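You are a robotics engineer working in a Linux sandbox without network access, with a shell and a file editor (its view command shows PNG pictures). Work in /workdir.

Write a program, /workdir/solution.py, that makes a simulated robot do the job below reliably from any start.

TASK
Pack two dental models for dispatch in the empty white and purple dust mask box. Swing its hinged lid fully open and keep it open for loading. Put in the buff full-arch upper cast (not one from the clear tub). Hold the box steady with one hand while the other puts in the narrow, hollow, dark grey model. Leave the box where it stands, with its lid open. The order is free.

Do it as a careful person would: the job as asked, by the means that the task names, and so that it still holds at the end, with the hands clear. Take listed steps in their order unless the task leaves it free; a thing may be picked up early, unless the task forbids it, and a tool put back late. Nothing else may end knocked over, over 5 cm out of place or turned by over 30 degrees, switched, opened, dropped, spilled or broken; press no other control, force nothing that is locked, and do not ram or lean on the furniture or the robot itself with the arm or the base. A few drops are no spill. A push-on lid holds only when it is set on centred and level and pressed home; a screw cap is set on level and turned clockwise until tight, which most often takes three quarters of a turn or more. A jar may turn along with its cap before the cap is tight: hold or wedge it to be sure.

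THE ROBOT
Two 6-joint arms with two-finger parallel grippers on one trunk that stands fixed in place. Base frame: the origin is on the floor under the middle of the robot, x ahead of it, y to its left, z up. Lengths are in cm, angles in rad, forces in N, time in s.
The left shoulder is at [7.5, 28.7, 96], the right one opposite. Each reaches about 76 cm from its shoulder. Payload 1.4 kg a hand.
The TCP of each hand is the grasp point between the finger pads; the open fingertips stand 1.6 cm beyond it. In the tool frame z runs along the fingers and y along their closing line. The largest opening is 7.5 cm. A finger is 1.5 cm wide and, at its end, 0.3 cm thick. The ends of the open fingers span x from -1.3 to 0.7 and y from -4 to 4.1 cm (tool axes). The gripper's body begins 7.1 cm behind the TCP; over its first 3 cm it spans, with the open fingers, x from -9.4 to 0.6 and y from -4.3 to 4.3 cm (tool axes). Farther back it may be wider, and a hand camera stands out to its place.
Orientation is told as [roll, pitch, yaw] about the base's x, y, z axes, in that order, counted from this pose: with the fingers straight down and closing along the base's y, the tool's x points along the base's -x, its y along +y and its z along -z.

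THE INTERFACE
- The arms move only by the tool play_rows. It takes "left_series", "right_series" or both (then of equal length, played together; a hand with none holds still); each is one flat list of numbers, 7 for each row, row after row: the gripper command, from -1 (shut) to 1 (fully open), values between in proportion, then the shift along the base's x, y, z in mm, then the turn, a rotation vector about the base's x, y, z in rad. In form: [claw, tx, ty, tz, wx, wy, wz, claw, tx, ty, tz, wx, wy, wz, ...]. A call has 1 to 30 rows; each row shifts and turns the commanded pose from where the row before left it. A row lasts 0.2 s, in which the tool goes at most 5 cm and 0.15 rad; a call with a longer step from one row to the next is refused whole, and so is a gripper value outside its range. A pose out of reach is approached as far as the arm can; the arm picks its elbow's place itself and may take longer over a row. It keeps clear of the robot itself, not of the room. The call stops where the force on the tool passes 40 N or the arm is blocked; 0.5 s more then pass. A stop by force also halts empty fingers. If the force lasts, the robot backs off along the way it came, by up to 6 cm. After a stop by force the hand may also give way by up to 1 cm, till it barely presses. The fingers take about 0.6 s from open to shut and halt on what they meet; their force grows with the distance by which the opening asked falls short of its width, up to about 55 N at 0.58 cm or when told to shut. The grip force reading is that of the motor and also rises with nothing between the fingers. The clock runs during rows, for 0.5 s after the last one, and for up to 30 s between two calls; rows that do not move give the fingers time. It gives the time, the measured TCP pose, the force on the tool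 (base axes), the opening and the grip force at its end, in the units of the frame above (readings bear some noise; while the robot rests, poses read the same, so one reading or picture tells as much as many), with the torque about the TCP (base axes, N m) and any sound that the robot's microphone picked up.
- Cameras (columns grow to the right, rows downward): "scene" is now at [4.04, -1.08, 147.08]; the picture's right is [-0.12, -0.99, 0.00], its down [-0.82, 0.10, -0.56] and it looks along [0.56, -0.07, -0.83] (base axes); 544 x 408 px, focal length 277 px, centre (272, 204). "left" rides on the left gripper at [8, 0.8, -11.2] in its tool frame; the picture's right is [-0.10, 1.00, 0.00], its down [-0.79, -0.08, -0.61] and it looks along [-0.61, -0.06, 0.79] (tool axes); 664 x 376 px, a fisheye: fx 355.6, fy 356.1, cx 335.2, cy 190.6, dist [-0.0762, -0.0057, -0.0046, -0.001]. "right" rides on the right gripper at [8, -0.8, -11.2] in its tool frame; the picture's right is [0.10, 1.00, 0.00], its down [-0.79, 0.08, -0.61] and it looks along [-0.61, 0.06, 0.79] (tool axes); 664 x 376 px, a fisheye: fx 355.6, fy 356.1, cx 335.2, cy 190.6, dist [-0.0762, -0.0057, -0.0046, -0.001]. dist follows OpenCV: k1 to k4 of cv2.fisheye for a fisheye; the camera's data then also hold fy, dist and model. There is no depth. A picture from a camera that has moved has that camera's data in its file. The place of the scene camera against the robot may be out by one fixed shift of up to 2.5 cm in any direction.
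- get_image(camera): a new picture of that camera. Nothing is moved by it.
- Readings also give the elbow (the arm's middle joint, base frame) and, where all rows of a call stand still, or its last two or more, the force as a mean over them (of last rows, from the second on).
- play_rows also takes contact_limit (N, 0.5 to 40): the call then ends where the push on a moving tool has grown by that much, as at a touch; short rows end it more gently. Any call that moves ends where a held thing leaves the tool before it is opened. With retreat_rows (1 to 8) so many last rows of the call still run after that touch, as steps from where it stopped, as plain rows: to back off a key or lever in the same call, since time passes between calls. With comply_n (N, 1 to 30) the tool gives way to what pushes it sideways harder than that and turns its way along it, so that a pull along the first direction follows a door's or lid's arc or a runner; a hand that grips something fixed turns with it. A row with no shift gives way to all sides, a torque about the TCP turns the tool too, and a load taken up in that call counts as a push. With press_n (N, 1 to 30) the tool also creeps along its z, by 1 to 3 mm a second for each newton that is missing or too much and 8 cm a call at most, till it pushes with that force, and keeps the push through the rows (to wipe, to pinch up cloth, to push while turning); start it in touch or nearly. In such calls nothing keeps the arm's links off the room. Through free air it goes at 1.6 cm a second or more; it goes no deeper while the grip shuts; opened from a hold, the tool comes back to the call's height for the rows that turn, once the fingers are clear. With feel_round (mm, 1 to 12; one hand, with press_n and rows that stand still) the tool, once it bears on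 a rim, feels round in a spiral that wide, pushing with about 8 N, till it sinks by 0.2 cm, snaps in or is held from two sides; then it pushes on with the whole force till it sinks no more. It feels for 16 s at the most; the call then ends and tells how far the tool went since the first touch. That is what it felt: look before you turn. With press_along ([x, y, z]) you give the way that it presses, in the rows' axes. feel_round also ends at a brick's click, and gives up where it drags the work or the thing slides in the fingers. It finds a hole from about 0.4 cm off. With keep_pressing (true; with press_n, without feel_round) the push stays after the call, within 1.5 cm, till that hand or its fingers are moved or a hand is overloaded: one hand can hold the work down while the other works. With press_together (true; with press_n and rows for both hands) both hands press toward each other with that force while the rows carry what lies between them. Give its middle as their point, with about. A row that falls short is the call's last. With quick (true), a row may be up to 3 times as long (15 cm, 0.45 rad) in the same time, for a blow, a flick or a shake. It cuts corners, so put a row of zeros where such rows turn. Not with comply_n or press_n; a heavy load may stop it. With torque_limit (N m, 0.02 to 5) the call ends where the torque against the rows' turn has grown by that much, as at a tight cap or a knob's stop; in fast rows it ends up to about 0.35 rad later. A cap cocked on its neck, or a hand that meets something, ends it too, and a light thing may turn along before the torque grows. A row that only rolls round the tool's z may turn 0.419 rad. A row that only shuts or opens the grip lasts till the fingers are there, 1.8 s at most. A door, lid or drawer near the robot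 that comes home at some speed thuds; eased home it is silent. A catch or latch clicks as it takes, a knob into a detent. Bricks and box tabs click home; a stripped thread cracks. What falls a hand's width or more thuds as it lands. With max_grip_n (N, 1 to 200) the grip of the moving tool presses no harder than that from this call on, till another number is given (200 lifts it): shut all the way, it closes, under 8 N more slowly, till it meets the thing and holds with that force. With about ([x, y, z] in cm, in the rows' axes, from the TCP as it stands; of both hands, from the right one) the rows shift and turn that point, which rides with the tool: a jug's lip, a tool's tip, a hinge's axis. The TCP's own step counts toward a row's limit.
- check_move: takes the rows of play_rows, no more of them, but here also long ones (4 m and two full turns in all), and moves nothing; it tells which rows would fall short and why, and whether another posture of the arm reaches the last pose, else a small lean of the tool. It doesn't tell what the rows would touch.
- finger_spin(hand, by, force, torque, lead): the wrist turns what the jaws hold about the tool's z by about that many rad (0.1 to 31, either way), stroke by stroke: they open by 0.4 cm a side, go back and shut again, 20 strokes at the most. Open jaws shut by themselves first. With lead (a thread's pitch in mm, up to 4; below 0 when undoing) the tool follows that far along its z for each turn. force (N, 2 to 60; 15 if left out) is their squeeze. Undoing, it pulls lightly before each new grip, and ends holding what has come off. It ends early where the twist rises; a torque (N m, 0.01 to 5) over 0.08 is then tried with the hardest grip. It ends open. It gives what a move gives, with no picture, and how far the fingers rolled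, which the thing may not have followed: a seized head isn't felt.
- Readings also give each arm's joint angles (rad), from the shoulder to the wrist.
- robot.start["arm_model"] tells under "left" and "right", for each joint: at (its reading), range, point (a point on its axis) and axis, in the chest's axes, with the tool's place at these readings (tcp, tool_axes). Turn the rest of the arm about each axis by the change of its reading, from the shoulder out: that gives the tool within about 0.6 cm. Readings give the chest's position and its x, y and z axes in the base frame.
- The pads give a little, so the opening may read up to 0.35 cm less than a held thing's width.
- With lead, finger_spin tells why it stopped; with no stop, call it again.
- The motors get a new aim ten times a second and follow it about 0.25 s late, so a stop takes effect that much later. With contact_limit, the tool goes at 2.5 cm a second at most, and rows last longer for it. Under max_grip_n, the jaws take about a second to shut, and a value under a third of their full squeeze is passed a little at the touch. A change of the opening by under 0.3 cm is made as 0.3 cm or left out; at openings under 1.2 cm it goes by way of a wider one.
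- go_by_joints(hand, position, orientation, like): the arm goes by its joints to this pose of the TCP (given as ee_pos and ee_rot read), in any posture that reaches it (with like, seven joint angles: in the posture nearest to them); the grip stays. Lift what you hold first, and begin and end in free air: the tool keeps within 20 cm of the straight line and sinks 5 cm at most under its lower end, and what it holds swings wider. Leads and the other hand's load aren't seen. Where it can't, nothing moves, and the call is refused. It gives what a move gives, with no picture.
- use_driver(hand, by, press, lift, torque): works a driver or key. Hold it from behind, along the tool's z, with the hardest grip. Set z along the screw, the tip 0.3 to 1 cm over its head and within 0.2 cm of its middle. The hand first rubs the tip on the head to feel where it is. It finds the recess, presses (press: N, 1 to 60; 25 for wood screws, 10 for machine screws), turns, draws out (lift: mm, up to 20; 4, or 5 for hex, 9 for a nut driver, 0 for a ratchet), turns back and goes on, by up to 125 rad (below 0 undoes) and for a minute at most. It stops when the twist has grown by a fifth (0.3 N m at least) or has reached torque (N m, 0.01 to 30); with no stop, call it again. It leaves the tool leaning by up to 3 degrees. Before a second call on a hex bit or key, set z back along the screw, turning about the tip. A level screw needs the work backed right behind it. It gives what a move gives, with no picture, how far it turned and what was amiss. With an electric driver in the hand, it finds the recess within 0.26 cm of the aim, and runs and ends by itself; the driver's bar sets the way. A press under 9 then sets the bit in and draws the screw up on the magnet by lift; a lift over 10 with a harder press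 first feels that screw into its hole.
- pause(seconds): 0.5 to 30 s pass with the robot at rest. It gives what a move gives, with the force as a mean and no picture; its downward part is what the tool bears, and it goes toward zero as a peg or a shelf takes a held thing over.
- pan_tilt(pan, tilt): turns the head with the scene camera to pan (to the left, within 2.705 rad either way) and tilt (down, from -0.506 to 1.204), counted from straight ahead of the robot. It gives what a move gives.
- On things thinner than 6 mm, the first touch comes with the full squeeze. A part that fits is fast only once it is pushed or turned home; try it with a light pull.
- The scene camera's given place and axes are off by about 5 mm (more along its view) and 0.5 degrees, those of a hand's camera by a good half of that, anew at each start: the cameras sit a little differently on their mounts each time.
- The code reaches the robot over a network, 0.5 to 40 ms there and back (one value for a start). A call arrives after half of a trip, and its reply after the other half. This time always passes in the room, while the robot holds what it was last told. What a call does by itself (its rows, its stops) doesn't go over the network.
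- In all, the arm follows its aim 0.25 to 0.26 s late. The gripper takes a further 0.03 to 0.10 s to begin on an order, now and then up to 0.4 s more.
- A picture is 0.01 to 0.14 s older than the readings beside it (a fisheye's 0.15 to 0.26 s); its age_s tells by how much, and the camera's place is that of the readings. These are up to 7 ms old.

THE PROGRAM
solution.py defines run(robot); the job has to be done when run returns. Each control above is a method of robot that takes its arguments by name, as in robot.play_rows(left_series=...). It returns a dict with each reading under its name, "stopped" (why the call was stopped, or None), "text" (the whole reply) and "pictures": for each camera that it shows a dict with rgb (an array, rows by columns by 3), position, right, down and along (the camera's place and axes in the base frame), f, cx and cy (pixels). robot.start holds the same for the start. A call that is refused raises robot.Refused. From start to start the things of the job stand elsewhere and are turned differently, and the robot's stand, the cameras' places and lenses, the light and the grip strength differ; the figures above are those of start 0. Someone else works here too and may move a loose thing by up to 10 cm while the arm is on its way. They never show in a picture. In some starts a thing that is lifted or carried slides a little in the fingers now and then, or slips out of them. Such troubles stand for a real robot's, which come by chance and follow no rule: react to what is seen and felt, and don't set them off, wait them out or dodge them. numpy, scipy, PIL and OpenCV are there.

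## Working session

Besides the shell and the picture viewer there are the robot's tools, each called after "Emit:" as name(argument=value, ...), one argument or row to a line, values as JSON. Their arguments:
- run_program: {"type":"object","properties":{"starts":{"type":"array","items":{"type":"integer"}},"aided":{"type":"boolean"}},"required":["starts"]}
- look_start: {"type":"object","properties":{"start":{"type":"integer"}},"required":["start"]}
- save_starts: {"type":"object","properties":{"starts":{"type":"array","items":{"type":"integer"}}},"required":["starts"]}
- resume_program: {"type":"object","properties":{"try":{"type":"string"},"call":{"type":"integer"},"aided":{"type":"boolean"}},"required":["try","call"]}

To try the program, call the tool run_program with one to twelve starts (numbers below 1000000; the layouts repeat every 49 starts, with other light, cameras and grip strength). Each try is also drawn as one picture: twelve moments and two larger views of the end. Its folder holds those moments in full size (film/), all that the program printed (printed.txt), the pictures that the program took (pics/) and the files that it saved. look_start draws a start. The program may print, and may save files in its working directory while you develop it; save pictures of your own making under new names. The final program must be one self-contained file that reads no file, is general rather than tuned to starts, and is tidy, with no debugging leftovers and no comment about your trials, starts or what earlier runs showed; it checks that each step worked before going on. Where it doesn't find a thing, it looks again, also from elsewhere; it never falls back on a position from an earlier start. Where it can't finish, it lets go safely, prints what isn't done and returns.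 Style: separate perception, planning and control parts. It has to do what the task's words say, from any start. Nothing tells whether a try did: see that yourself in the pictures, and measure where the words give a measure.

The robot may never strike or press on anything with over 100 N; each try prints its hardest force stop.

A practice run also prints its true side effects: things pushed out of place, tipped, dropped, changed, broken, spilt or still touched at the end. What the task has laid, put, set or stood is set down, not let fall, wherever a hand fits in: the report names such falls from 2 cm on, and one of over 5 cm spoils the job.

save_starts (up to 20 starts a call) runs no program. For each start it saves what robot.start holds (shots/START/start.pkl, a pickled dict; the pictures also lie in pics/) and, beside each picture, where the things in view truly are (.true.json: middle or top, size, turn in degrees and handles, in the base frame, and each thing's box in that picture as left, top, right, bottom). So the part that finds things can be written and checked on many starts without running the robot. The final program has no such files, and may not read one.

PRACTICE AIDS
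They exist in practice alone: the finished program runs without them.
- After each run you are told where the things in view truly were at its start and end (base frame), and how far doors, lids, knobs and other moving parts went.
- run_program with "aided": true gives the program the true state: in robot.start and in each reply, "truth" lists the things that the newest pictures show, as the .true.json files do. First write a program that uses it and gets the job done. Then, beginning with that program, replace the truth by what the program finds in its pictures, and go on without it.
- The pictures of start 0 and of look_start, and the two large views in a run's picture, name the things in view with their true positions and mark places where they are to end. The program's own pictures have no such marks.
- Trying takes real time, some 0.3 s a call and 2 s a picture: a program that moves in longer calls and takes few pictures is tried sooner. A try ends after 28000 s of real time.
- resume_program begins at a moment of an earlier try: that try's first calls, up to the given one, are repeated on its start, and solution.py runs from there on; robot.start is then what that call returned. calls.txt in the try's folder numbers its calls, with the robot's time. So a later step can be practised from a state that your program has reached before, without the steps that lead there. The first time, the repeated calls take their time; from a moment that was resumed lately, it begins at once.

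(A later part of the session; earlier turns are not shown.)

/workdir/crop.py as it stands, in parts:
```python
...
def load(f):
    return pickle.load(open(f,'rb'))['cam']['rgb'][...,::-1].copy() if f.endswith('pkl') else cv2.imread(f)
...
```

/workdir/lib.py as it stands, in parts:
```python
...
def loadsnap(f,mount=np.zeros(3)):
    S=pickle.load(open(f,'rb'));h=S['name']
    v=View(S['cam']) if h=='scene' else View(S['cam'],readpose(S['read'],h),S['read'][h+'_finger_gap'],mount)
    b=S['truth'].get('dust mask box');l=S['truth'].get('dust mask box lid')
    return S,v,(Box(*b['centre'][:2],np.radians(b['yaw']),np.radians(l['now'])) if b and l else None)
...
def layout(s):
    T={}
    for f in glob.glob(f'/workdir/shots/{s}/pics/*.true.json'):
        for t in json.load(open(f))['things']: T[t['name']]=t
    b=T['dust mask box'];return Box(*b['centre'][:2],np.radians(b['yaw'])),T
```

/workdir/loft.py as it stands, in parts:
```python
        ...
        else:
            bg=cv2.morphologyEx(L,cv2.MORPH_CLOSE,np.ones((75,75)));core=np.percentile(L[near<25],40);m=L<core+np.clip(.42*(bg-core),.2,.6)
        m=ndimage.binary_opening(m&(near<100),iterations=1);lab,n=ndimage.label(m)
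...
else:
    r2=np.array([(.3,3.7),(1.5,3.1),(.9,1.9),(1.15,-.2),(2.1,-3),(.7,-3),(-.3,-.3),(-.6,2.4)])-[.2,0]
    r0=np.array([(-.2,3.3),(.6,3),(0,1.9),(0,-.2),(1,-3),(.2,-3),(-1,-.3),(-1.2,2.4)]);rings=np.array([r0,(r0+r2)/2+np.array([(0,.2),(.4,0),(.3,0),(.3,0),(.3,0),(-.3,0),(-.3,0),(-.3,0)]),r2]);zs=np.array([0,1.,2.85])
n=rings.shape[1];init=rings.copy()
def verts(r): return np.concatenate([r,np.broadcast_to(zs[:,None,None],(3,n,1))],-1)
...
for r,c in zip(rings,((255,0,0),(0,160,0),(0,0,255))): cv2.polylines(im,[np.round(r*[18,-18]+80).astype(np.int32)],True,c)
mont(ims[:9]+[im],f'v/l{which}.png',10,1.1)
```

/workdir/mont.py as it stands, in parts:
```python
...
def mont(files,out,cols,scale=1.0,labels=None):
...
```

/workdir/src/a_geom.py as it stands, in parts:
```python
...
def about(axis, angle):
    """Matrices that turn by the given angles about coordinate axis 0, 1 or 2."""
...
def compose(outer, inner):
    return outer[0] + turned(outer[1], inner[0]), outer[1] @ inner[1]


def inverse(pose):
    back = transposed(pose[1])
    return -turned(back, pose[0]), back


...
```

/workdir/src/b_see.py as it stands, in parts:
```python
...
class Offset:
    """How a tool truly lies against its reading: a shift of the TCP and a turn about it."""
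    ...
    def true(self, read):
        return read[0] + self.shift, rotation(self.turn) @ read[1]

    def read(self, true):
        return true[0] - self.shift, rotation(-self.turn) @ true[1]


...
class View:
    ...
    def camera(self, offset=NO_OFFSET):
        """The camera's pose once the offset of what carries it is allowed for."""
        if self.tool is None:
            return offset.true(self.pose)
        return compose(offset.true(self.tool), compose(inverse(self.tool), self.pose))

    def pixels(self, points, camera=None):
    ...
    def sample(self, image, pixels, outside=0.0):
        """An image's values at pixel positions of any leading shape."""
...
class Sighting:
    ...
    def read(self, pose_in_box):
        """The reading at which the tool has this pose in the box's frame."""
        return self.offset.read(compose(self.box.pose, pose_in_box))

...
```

```bash
cd /workdir; ls runs; ls runs/008_start3 runs/009_start28 | head -80; cat dev/x4.py | head -80; cat mont.py crop.py
```

```text
002_start1
004_start28
005_start28
006_start28
007_start3
008_start3
009_start28
010_start28
010_start29
010_start39
011_start14
011_start28
011_start5
runs/008_start3:
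calls.txt
film
film.png
pics
printed.txt
snap01_left.pkl
snap02_left.pkl
snap03_left.pkl
snap04_left.pkl
snap05_left.pkl
snap06_left.pkl
snap07_left.pkl
snap08_left.pkl
snap09_left.pkl
snap10_right.pkl
snap11_left.pkl
snap12_left.pkl
snap13_left.pkl
snap14_left.pkl
snap15_left.pkl
snap16_left.pkl
snap17_left.pkl
snap18_left.pkl
snap19_left.pkl
snap20_right.pkl
snap21_scene.pkl
snap22_left.pkl
snap23_right.pkl
snap24_scene.pkl
solution.py

runs/009_start28:
calls.txt
film
film.png
pics
printed.txt
snap01_scene.pkl
snap02_scene.pkl
snap03_scene.pkl
snap04_scene.pkl
snap05_left.pkl
snap06_left.pkl
snap07_left.pkl
snap08_left.pkl
snap09_right.pkl
snap10_right.pkl
snap11_right.pkl
snap12_right.pkl
solution.py
def run(robot):
    d=Dev(robot)
    d.note(robot.pan_tilt(pan=0,tilt=.85))
    b=d.truth['dust mask box'];Rb=Rot.from_euler('z',b['yaw'],degrees=True).as_matrix();ob=np.array([*b['centre'][:2],74])
    B=lambda *p:Rb@np.array(p,float)+ob
    RL=toolR(-1.2,1.0);RR=toolR(1.0,.95)
    L=lambda *p:(B(*p)-1.6*RL[:,2],RL)
    Rr=lambda *p:(B(*p)-1.6*RR[:,2],RR)
    d.grip['left']=d.grip['right']=-1
    d.move({'left':L(5,-8,20),'right':Rr(5,8,20)})
    d.move({'left':L(5,-6.5,5),'right':Rr(5,6.5,5.7)},hold=2)
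    d.move({'right':Rr(5,4.6,5.7)},step=.3)
    def tip(y,zz,step=.3,**kw):
        d.move({'left':L(5,y,zz)},step=step,**kw)
        d.snap('left');b=d.truth['dust mask box'];print('   ',b['centre'],b['yaw'],b['tilt'],d.truth['dust mask box lid']['now'],d.last['right_ee_pos'],d.last['right_ft_force'])
    for y,z in((-4.6,5.5),(-4,5.8),(-3.8,7),(-3.8,8),(-3.7,9),(-3.4,10),(-2.8,11.5)): tip(y,z)
    tip(-7,11.5)
    d.note(robot.pause(seconds=2))
    tip(-7,8.5)
    d.move({'right':Rr(5,16,12)});d.snap('right')
    for y,z in((-3,8.5),(-1,11),(2,13),(4.6,13.5),(6,13.5),(7,13.5),(7.6,13.5),(3,14)): tip(y,z,1)
    d.note(robot.pause(seconds=2))
    tip(-8,14,2)
    d.snap('right');d.snap('scene')
    d.grip['left']=d.grip['right']=1
    d.move({'left':L(5,-8,20),'right':Rr(5,16,20)});d.snap('left');d.snap('right')
    d.move({'left':(np.array([22,45,105.]),toolR(.6,.2)),'right':(np.array([22,-45,105.]),toolR(-.6,.2))},hold=2)
    d.snap('scene')
import sys,cv2,numpy as np
def mont(files,out,cols,scale=1.0,labels=None):
    ims=[]
    for i,f in enumerate(files):
        im=cv2.imread(f) if isinstance(f,str) else f
        im=cv2.resize(im,None,fx=scale,fy=scale,interpolation=cv2.INTER_AREA if scale<1 else cv2.INTER_CUBIC)
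        cv2.putText(im,(labels[i] if labels else (f[-28:] if isinstance(f,str) else str(i))),(3,14),0,0.45,(0,255,255),1)
        ims.append(im)
    h=max(i.shape[0] for i in ims);w=max(i.shape[1] for i in ims)
    rows=(len(ims)+cols-1)//cols
    M=np.zeros((rows*h,cols*w,3),np.uint8)
    for i,im in enumerate(ims): M[i//cols*h:i//cols*h+im.shape[0],i%cols*w:i%cols*w+im.shape[1]]=im
    cv2.imwrite(out,M)
if __name__=='__main__':
    mont(sys.argv[4:],sys.argv[1],int(sys.argv[2]),float(sys.argv[3]))
import sys,pickle,cv2,numpy as np
from mont import mont
def load(f):
    return pickle.load(open(f,'rb'))['cam']['rgb'][...,::-1].copy() if f.endswith('pkl') else cv2.imread(f)
if __name__=='__main__':
    out,cols,scale,gain=sys.argv[1],int(sys.argv[2]),float(sys.argv[3]),float(sys.argv[4])
    ims=[];lab=[]
    for a in sys.argv[5:]:
        f,b=a.split(':');x0,y0,x1,y1=map(int,b.split(','))
        ims.append(np.clip(load(f)[y0:y1,x0:x1]*gain,0,255).astype(np.uint8));lab.append(f[-16:])
    mont(ims,out,cols,scale,lab)
```

View /workdir/start0/pics/000_scene.png

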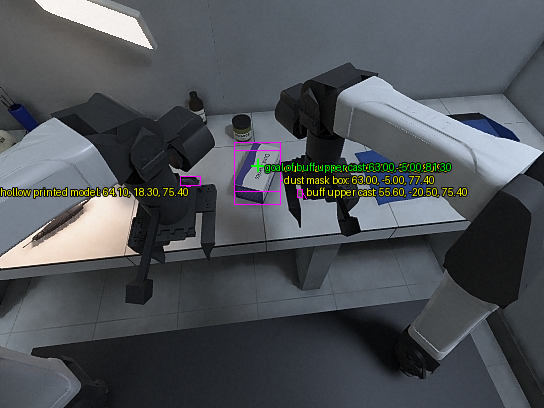

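```bash
cd /workdir; python crop.py v/a.png 3 0.7 1.4 runs/008_start3/snap07_left.pkl:0,0,664,376 runs/008_start3/snap10_right.pkl:0,0,664,376 runs/008_start3/snap14_left.pkl:0,0,664,376 runs/008_start3/snap20_right.pkl:0,0,664,376 runs/008_start3/snap22_left.pkl:0,0,664,376 runs/008_start3/snap23_right.pkl:0,0,664,376; python crop.py v/b.png 3 1.6 1.3 runs/011_start28/snap01_scene.pkl:130,100,420,300 runs/011_start14/snap01_scene.pkl:130,100,420,300 runs/008_start3/snap24_scene.pkl:130,100,420,300
```

```text
(no output)
```

View /workdir/v/a.png

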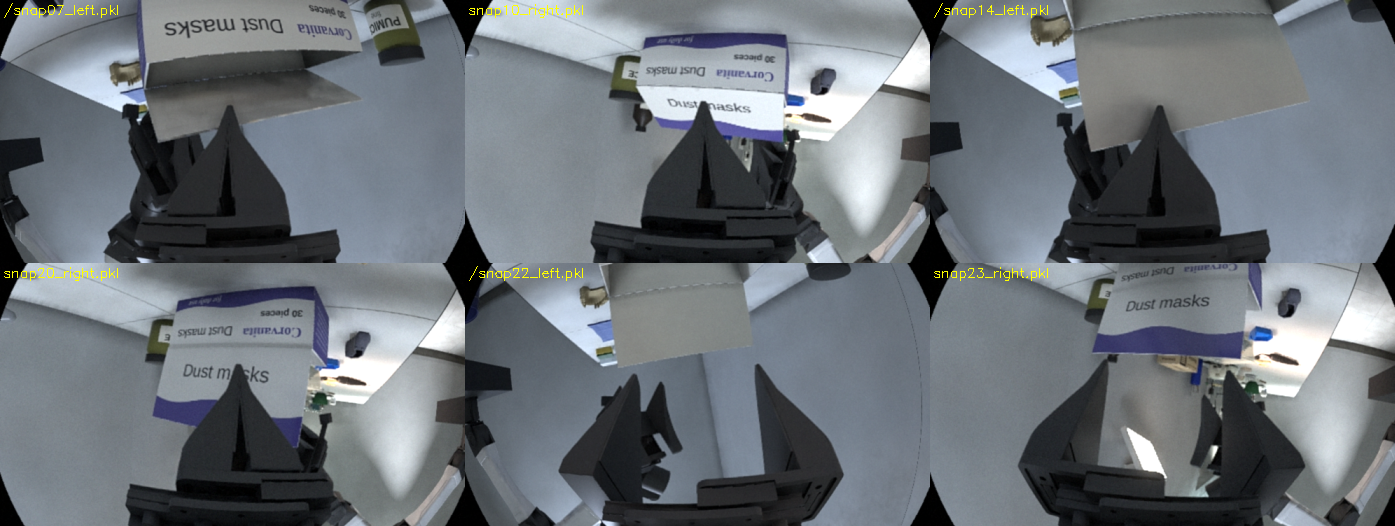

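View /workdir/v/b.png

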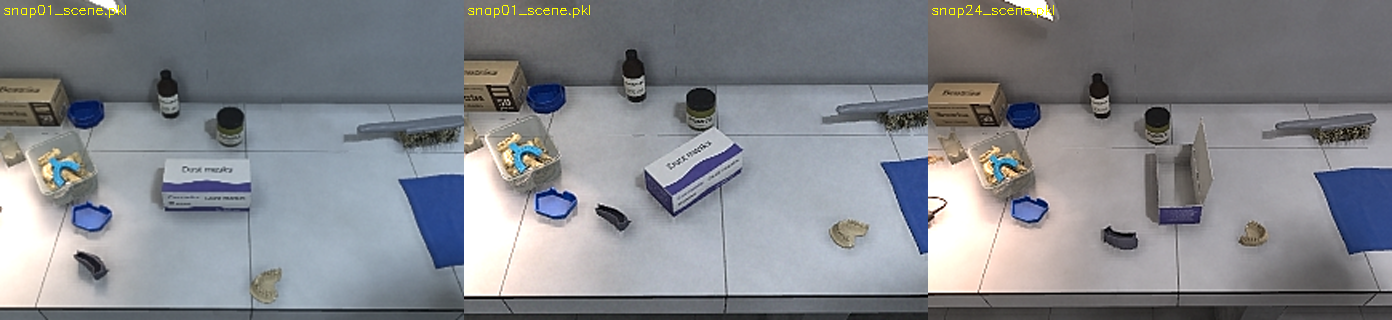

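```bash
cd /workdir; cut -c1-190 runs/008_start3/printed.txt | head -32; python - <<'E'
import json,glob
for f in glob.glob('shots/3/pics/*scene.true.json'):
    for t in json.load(open(f))['things']:
        if 'box' in t['name']: print(t)
E
cut -c1-170 runs/007_start3/printed.txt | sed -n 4,24p
```

```text
move left goal [55.63  5.86 94.86] err [-0.51  0.26  0.22] [0.2 0.3 0.5] F [-9.4, 2.5, -1.6] gap 0.0 None []
move right goal [ 54.02 -12.43  94.93] err [-0.57  0.06 -0.26] [-0.3  0.6 -0.6] F [-6.7, -0.3, -0.2] gap 0.0 None []
move left goal [55.5   4.37 79.86] err [ 0.19 -0.04  0.74] [-0.5 -0.9 -0.1] F [0.9, -0.1, 1.4] gap 0.0 None []
move right goal [ 54.15 -10.93  80.63] err [0.19 0.03 0.52] [ 0.4 -0.5  0.1] F [-0.5, -0.1, 1.4] gap 0.0 None []
move right goal [54.31 -9.04 80.63] err [-0.32 -0.13  0.15] [0.1 0.3 0. ] F [-3.6, -1.1, 1.8] gap 0.0 None []
move left goal [55.33  2.47 80.36] err [0.12 0.48 0.22] [ 0.  -0.4  0.5] F [-4.3, 3.1, 1.5] gap 0.0 None []
    [60.4, -3.7, 77.4] 174.0 0 -0.0 [54.01, -9.21, 80.78] [-4.1, -2.4, 1.3]
move left goal [55.28  1.88 80.66] err [0.38 0.88 0.1 ] [ 0.5 -0.4  1.1] F [-4.4, 3.8, 0.7] gap 0.0 None []
    [60.4, -3.8, 77.4] 174.0 0 -0.0 [54.1, -9.33, 80.74] [-3.9, -1.1, 1.3]
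move left goal [55.26  1.68 81.86] err [ 0.19  1.03 -1.09] [1.  0.5 1.4] F [-0.4, 2.2, -1.8] gap 0.0 None []
    [60.3, -3.8, 77.4] 174.0 0 -0.0 [54.14, -9.38, 80.72] [-4.1, -1.7, 0.6]
move left goal [55.26  1.68 82.86] err [ 0.05  0.86 -1.33] [1.  0.8 1.1] F [-0.1, 1.0, -3.7] gap 0.0 None []
    [60.3, -3.8, 77.4] 174.0 0 4.1 [54.11, -9.39, 80.72] [-2.9, -1.9, 2.2]
move left goal [55.25  1.58 83.86] err [ 0.02  0.88 -1.36] [0.9 0.7 1. ] F [3.7, 0.4, -3.8] gap 0.0 None []
    [60.3, -3.8, 77.4] 174.0 0 10.2 [54.11, -9.39, 80.72] [-6.6, -1.9, 1.1]
move left goal [55.23  1.28 84.86] err [ 0.03  0.88 -1.23] [0.7 0.8 0.8] F [0.3, 1.3, -2.3] gap 0.0 None []
    [60.3, -3.8, 77.4] 174.0 0 17.5 [54.11, -9.39, 80.72] [-4.1, -1.6, 2.6]
move left goal [55.18  0.68 86.36] err [ 0.16  0.7  -1.  ] [0.5 0.4 0.8] F [-0.4, 2.1, -1.7] gap 0.0 None []
    [60.4, -3.8, 77.5] 174.0 1 28.6 [54.12, -9.4, 80.72] [-4.8, -1.6, 1.0]
move left goal [55.54  4.86 86.36] err [ 0.19 -0.11 -0.6 ] [0.2 0.2 0.5] F [4.2, -2.3, -1.9] gap 0.0 None []
    [60.4, -3.8, 77.4] 174.0 0 31.6 [54.12, -9.4, 80.72] [-4.9, -1.6, 1.5]
move left goal [55.54  4.86 83.36] err [ 0.19 -0.05  0.86] [-0.  -0.6  0.4] F [1.3, -0.1, 1.9] gap 0.0 None []
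    [60.4, -3.8, 77.4] 174.0 0 31.6 [54.12, -9.4, 80.72] [-3.7, -1.1, 1.8]
move right goal [ 53.32 -20.4   86.93] err [-0.39  0.02 -1.06] [-0.1  1.4 -0.4] F [2.0, 0.7, -2.2] gap 0.0 None []
move left goal [55.19  0.88 83.36] err [-0.27  0.21  0.44] [-0.2  0.1 -0.3] F [-2.4, 1.5, 1.3] gap 0.0 None []
    [60.4, -3.8, 77.4] 174.0 0 31.5 [52.93, -20.4, 85.85] [-0.3, 0.2, -2.8]
move left goal [55.02 -1.11 85.86] err [-0.26  0.23 -0.72] [ 0.2  0.6 -0.1] F [-3.9, 2.3, -1.1] gap 0.0 None []
    [60.1, -4.8, 77.4] 179.0 0 37.8 [52.93, -20.4, 85.85] [-0.7, 0.3, -3.5]
move left goal [54.76 -4.1  87.86] err [-0.17  0.13 -0.3 ] [-0.   0.1 -0.2] F [-5.2, 3.3, -1.6] gap 0.0 None []
    [60.0, -5.4, 77.4] -178.0 0 57.5 [52.93, -20.4, 85.85] [1.1, 0.3, -2.0]
move left goal [54.53 -6.69 88.36] err [0.05 0.14 0.65] [-0.5 -0.6 -0.2] F [-8.1, 5.0, -0.1] gap 0.0 None []
    [60.0, -5.4, 77.4] -178.0 0 76.4 [52.93, -20.4, 85.85] [0.5, -0.1, -2.1]
{'name': 'dust mask box lid', 'centre': [60.4, -3.8, 80.9], 'handles': [[60.8, 0.8, 80.9]], 'moves': 'turns', 'axis': [1.0, -0.09, 0.0], 'pivot': [60.0, -8.4, 80.8], 'now': -0.0, 'shut_open': [0.0, 110.0], 'box': [290, 129, 324, 173]}
{'name': 'dust mask box', 'centre': [60.4, -3.8, 77.4], 'size': [18.5, 9.2, 6.8], 'yaw': 175.0, 'tilt': 0, 'foot_top_z': [74.0, 80.8], 'box': [288, 135, 321, 185]}
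move left goal [55.63  5.86 94.86] err [-0.51  0.26  0.22] [0.2 0.3 0.5] F [-9.4, 2.5, -1.6] gap 0.0 None []
move right goal [ 54.02 -12.43  94.93] err [-0.57  0.06 -0.26] [-0.3  0.6 -0.6] F [-6.7, -0.3, -0.2] gap 0.0 None []
move left goal [55.5   4.37 79.86] err [ 0.19 -0.04  0.74] [-0.5 -0.9 -0. ] F [0.9, -0.1, 1.4] gap 0.0 None []
move right goal [ 54.15 -10.93  78.93] err [0.23 0.06 0.49] [ 0.4 -0.5  0.2] F [0.1, 0.1, 1.5] gap 0.0 None []
move right goal [54.31 -9.04 78.93] err [-0.3  -0.15  0.2 ] [0.1 0.2 0. ] F [-4.1, -1.7, 1.6] gap 0.0 None []
move left goal [55.33  2.47 79.86] err [-0.05  0.52  0.2 ] [ 0.2 -0.   0.5] F [-5.9, 2.8, 1.1] gap 0.0 None []
    [60.4, -3.6, 77.4] 174.0 0 -0.0 [54.02, -9.21, 79.13] [-3.3, -1.6, 1.6]
move left goal [55.28  1.88 79.86] err [0.18 0.83 0.2 ] [ 0.5 -0.2  1.2] F [-3.6, 2.4, 1.1] gap 0.0 None []
    [60.4, -3.8, 77.5] 174.0 2 -0.0 [54.14, -9.33, 79.08] [-3.4, -2.5, 1.5]
move left goal [55.23  1.28 80.16] err [0.43 1.05 0.11] [ 0.7 -0.4  1.5] F [-2.1, 3.7, 1.3] gap 0.0 None []
    [60.4, -4.0, 77.8] 174.0 6 -0.0 [54.21, -9.52, 78.88] [-5.2, -2.9, 2.2]
move left goal [55.23  1.28 80.86] err [ 0.31  1.13 -0.63] [ 0.9 -0.   1.5] F [-1.5, 2.1, -1.5] gap 0.0 None []
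    [60.4, -4.0, 77.8] 174.0 6 -0.0 [54.21, -9.53, 78.88] [-3.9, -0.9, 0.5]
move left goal [55.23  1.28 81.36] err [ 0.15  1.11 -1.16] [1.2 0.8 1.3] F [-4.7, 3.6, 0.1] gap 0.0 None []
    [60.4, -3.9, 77.7] 174.0 4 -0.0 [54.21, -9.53, 78.88] [-3.6, -1.8, 1.0]
move left goal [55.23  1.28 81.86] err [ 0.09  1.08 -1.21] [1.2 0.8 1.3] F [1.2, 1.9, -2.1] gap 0.0 None []
    [60.4, -4.0, 77.8] 174.0 5 -0.0 [54.21, -9.53, 78.88] [-3.3, -1.8, 0.0]
move left goal [55.23  1.28 82.36] err [ 0.1   1.01 -1.16] [1.2 0.7 1.2] F [-1.4, 1.9, -3.1] gap 0.0 None []
    [60.4, -4.0, 77.9] 174.0 7 -0.0 [54.21, -9.53, 78.88] [-4.3, -2.3, 1.9]
move left goal [55.22  1.18 82.86] err [ 0.16  1.02 -1.25] [1.2 0.8 1.2] F [0.3, 0.7, -1.6] gap 0.0 None []
    [60.4, -4.0, 78.0] 173.0 8 -0.0 [54.21, -9.53, 78.88] [-3.3, -2.2, 2.0]
```

```bash
cd /workdir
cat > t_m.py <<'E'
from lib import *
M=pickle.load(open('mounts.pkl','rb'));F=pickle.load(open('fits.pkl','rb'))
h,name='left','hollow printed model'
ims=[]
for s in (28,5,14):
    o=[x for x in F if x[:2]==(s,h)];off=Offset(np.mean([x[3] for x in o],0),np.mean([x[4] for x in o],0))
    T=layout(s)[1][name];pose=np.array([*T['centre'][:2],74]),about(2,np.radians(T['yaw']))
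    for f in sorted(glob.glob(f'runs/011_start{s}/snap*{h}_obj.pkl'))[:7]:
        S,v,b=loadsnap(f,M[s,h]);cam=compose(inverse(pose),v.camera(off))
        c=np.round(v.pixels(np.array([0,0,1.4]),cam)).astype(int)
        G=np.stack(np.meshgrid(np.arange(190),np.arange(190)),-1)+c-95
        ims.append(np.clip(255*(v.sample(v.rgb[...,::-1],G)/255)**.6,0,255).astype(np.uint8))
mont(ims,'v/a.png',7,1.05)
E
python t_m.py
```

```text
(no output)
```

View /workdir/v/a.png

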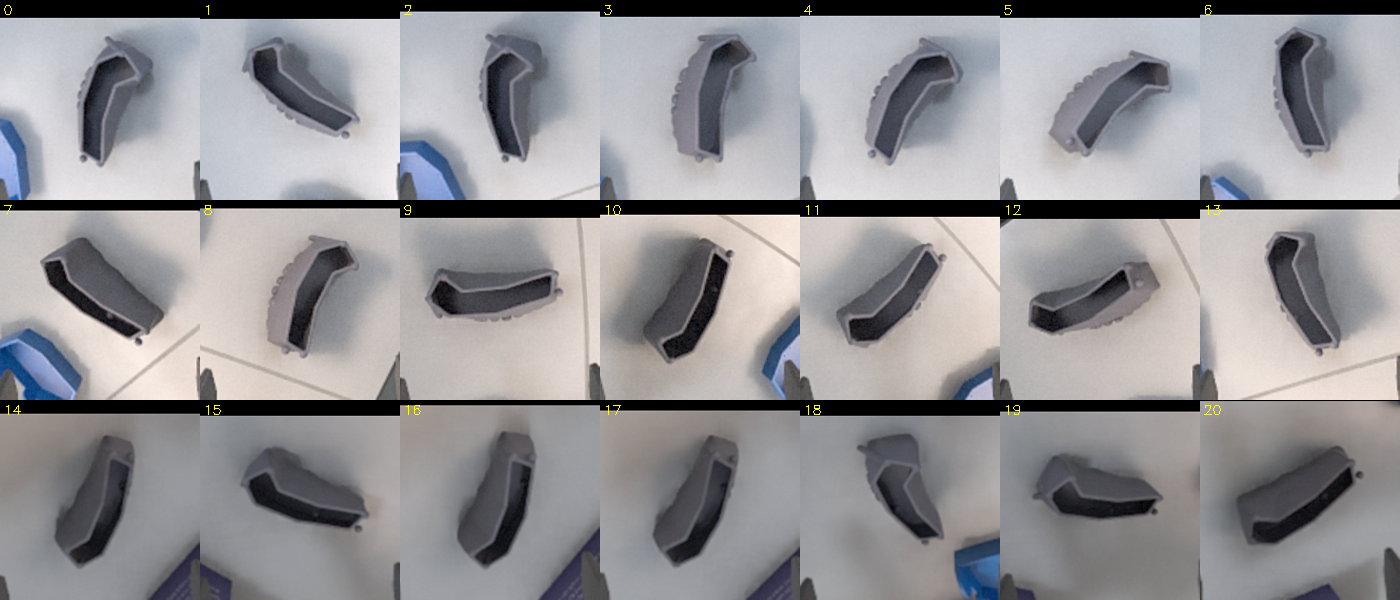

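```bash
cd /workdir; cat > t_m.py <<'E'
from lib import *
M=pickle.load(open('mounts.pkl','rb'));F=pickle.load(open('fits.pkl','rb'))
h,name='left','hollow printed model'
rows=[[],[],[]]
for s,ks in ((28,(2,3,5)),(5,(0,1,5)),(14,(0,4,6))):
    o=[x for x in F if x[:2]==(s,h)];off=Offset(np.mean([x[3] for x in o],0),np.mean([x[4] for x in o],0))
    T=layout(s)[1][name];pose=np.array([*T['centre'][:2],74]),about(2,np.radians(T['yaw']))
    for k in ks:
        f=sorted(glob.glob(f'runs/011_start{s}/snap*{h}_obj.pkl'))[k]
        S,v,b=loadsnap(f,M[s,h]);cam=compose(inverse(pose),v.camera(off))
        c=np.round(v.pixels(np.array([0,0,1.4]),cam)).astype(int)
        G=np.stack(np.meshgrid(np.arange(190),np.arange(190)),-1)+c-95
        g=lambda a:cv2.applyColorMap(np.clip(a*255,0,255).astype(np.uint8),cv2.COLORMAP_JET)
        L=v.sample(v.light,G);m=v.sample(v.red+v.blue,G)
        L-=np.percentile(L,70);m-=np.median(m)
        rows[0].append(g(-L/1.5));rows[1].append(g(m/.4+.25));rows[2].append(g((-L+3*m)/1.5))
mont(sum(rows,[]),'v/a.png',9,.8)
E
python t_m.py
```

```text
(no output)
```

View /workdir/v/a.png

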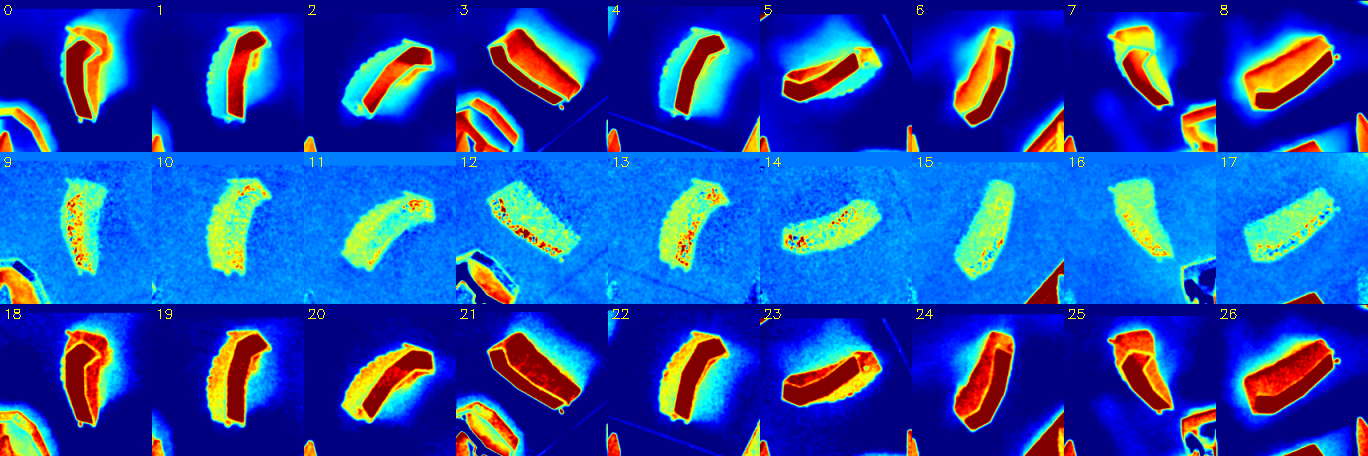

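```bash
cd /workdir; python - <<'E'
s=open('loft.py').read()
a=s.index("            bg=cv2.morphologyEx");b=s.index("\n",a)
s=s[:a]+"            Mg=cv2.GaussianBlur(v.sample(v.red+v.blue,G),(0,0),1.2);dk=np.percentile(L[ring],60)-L;m=(Mg-np.median(Mg[ring])+.04*dk>.085)&(dk>.2)&(Mg<.5)"+s[b:]
a=s.index("    r2=np.array([(.3,3.7)");b=s.index("n=rings.shape[1]")
s=s[:a]+"""    r2=np.array([(.1,3.7),(1.3,3.1),(.7,1.9),(.75,.6),(1.1,-1),(1.9,-3),(.5,-3.2),(-.2,-1.4),(-.6,.4),(-.8,2.4)])
    r1=np.array([(-1,3.8),(1,3.6),(.5,1.9),(.4,.6),(.7,-1),(1.4,-3.4),(-.3,-3.7),(-1.2,-1.4),(-1.5,.4),(-1.4,2.4)])
    r0=np.array([(-1,3.5),(.6,3.4),(0,1.9),(-.2,.6),(0,-1),(.9,-3.4),(-.3,-3.6),(-1.2,-1.4),(-1.6,.4),(-1.5,2.4)])
    rings=np.array([r0,r1,r2]);zs=np.array([0,1.2,2.85])
"""+s[b:]
s=s.replace("mont(ims[:9]+[im],f'v/l{which}.png',10,1.1)","mont(ims[:9]+[im],f'v/l{which}.png',5,1.6)")
open('loft.py','w').write(s)
E
time python loft.py m
```

```text
m 0.9502845190862896 [-0.    0.   -0.03] [0.15 0.17 0.16] [-1.52 -3.47] [2.08 4.03]
[[[-0.54, 3.33], [1.06, 3.23], [0.98, 1.38], [1.03, 0.58], [0.98, -0.44], [1.41, -3.17], [0.11, -3.47], [-1.02, -1.3], [-1.42, 0.63], [-1.12, 2.5]], [[-1.02, 3.73], [1.35, 3.58], [1.28, 1.88], [1.21, 0.88], [1.35, -0.42], [1.78, -3.07], [-0.02, -3.32], [-1.22, -1.17], [-1.52, 0.58], [-1.27, 2.58]], [[0.13, 4.03], [1.58, 3.23], [0.83, 2.05], [0.96, 0.63], [1.38, -0.62], [2.08, -2.57], [0.78, -3.07], [0.08, -1.67], [-0.62, 0.33], [-0.92, 2.73]]]
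real	0m6.402s
user	0m5.778s
sys	0m0.194s
```

View /workdir/v/lm.png

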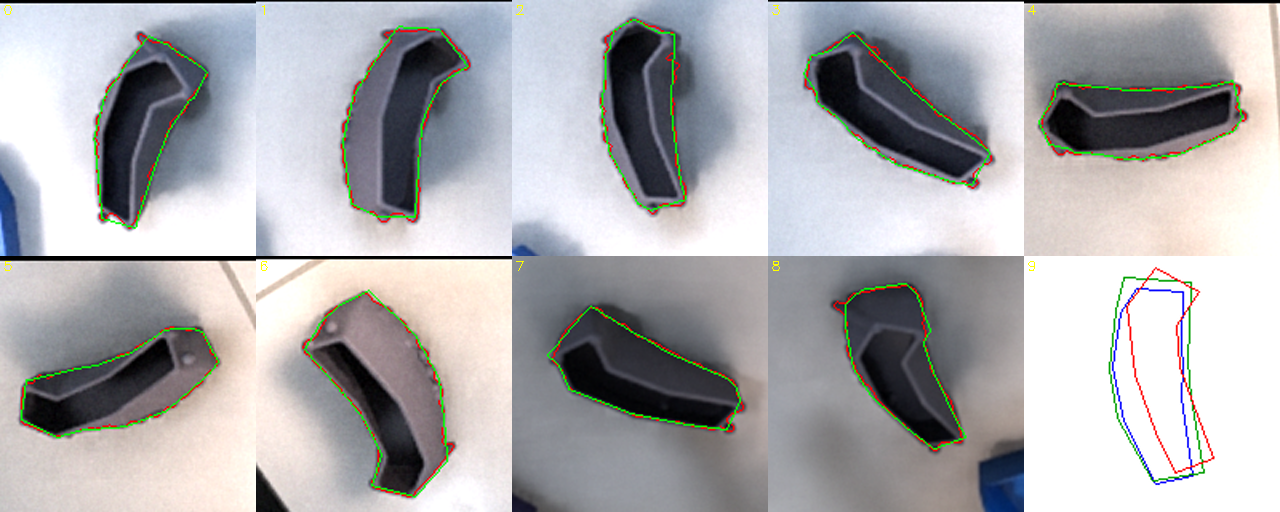

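```bash
cd /workdir; python - <<'E'
import pickle,numpy as np
np.set_printoptions(precision=2,suppress=True,linewidth=200)
for s in (28,5,14):
    L=pickle.load(open(f'runs/011_start{s}/log.pkl','rb'))
    for h in ('left','right'):
        X=[(np.sign(b-a),np.degrees(b-c),np.degrees(abs(b-a))) for hh,a,b,c,_ in L if hh==h]
        S,E,D=map(np.array,zip(*X));lag=[];bias=[];sd=[]
        for j in range(6):
            k=D[:,j]>3;A=np.c_[S[k,j],np.ones(k.sum())];c=np.linalg.lstsq(A,E[k,j],rcond=None)[0];lag.append(c[0]);bias.append(c[1]);sd.append((E[k,j]-A@c).std())
        print(s,h,np.array(lag),np.array(bias),np.array(sd))
E
sed -n 1,12p runs/011_start5/calls.txt | cut -c1-150; python - <<'E'
import pickle
S=pickle.load(open('/workdir/runs/011_start5/snap02_left_box.pkl','rb'));print(S['read'].keys());print(S['read']['text'][:900]);print({k:v for k,v in S['cam'].items() if k!='rgb'})
E
```

```text
28 left [0.24 0.79 0.52 0.34 0.35 0.26] [-0.05  0.19 -0.39  0.2   0.01 -0.04] [0.08 0.16 0.28 0.24 0.14 0.14]
28 right [0.19 0.77 0.37 0.33 0.46 0.27] [-0.03 -0.21  0.11 -0.08 -0.06  0.01] [0.08 0.18 0.38 0.32 0.14 0.11]
5 left [0.16 0.68 0.3  0.23 0.42 0.33] [ 0.   -0.   -0.24  0.08 -0.06  0.04] [0.09 0.17 0.29 0.28 0.17 0.15]
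5 right [0.16 0.78 0.4  0.31 0.36 0.28] [ 0.04 -0.06 -0.03  0.01 -0.05  0.09] [0.1  0.21 0.33 0.28 0.13 0.15]
14 left [0.16 0.8  0.37 0.22 0.39 0.33] [-0.07  0.08 -0.43  0.19  0.01 -0.07] [0.06 0.2  0.32 0.29 0.17 0.13]
14 right [0.11 0.78 0.33 0.32 0.41 0.28] [ 0.01 -0.22  0.23 -0.18  0.07  0.09] [0.08 0.22 0.41 0.29 0.14 0.12]
1 3.4 s play_rows
2 4.6 s pan_tilt
3 4.6 s get_image
4 11.2 s play_rows
5 11.2 s get_image
6 13.1 s play_rows
7 13.1 s get_image
8 15.9 s play_rows
9 15.9 s get_image
10 17.2 s play_rows
11 17.2 s get_image
12 19.2 s play_rows
dict_keys(['stopped', 'text', 'time', 'left_ee_pos', 'left_ee_rot', 'left_ft_force', 'left_torque', 'left_finger_gap', 'left_grasp_force', 'left_joint angles', 'left_elbow', 'right_ee_pos', 'right_ee_rot', 'right_ft_force', 'right_torque', 'right_finger_gap', 'right_grasp_force', 'right_joint angles', 'right_elbow', "left joints allow a turn about the tool's z of", 'chest position', 'chest axes', 'head pan, tilt', 'truth'])
time: 11.2
left_ee_pos: [56.1, 0.78, 89.9]
left_ee_rot: [0.385, 0.067, -2.462]
left_ft_force: [-5.1, 3.9, -1.0]
left_torque: [0.01, 0.06, 0.07]
left_finger_gap: 7.5
left_grasp_force: 0.1
left_joint angles: [0.585, 0.878, 0.0, 0.972, 0.902, 1.517, -1.881]
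left_elbow: [24.59, 17.73, 112.91]
right_ee_pos: [20.17, -48.05, 104.97]
right_ee_rot: [-0.002, -0.199, -0.901]
right_ft_force: [1.2, -1.0, 2.5]
right_torque: [0.03, -0.01, 0.01]
right_finger_gap: 7.5
right_grasp_force: 0.1
right_joint angles: [-0.904, -0.138, 0.0, 1.658, 1.424, 1.573, -0.003]
right_elbow: [4.98, -28.7, 122.1]
left joints allow a turn about the tool's z of: [0.0, -0.698]
chest position: [0.0, 0.01, 96.01]
chest axes: [[1.0, 0.0, 0.0], [0.0, 1.0, 0.0], [0.0, 0.0, 1.0]]
head pan, tilt: [0.0, 0.85]
{'position': array([ 59.67,   8.07, 101.19]), 'right': array([ 0.484 , -0.795 ,  0.3658]), 'down': array([-0.828 , -0.2807,  0.4854]), 'along': array([-0.2831, -0.5378, -0.7941]), 'f': 355.6, 'cx': 335.2, 'cy': 190.6, 'fy': 356.1, 'dist': array([-0.0762, -0.0057, -0.0046, -0.001 ]), 'model': 'fisheye', 'age_s': 0.182}
```

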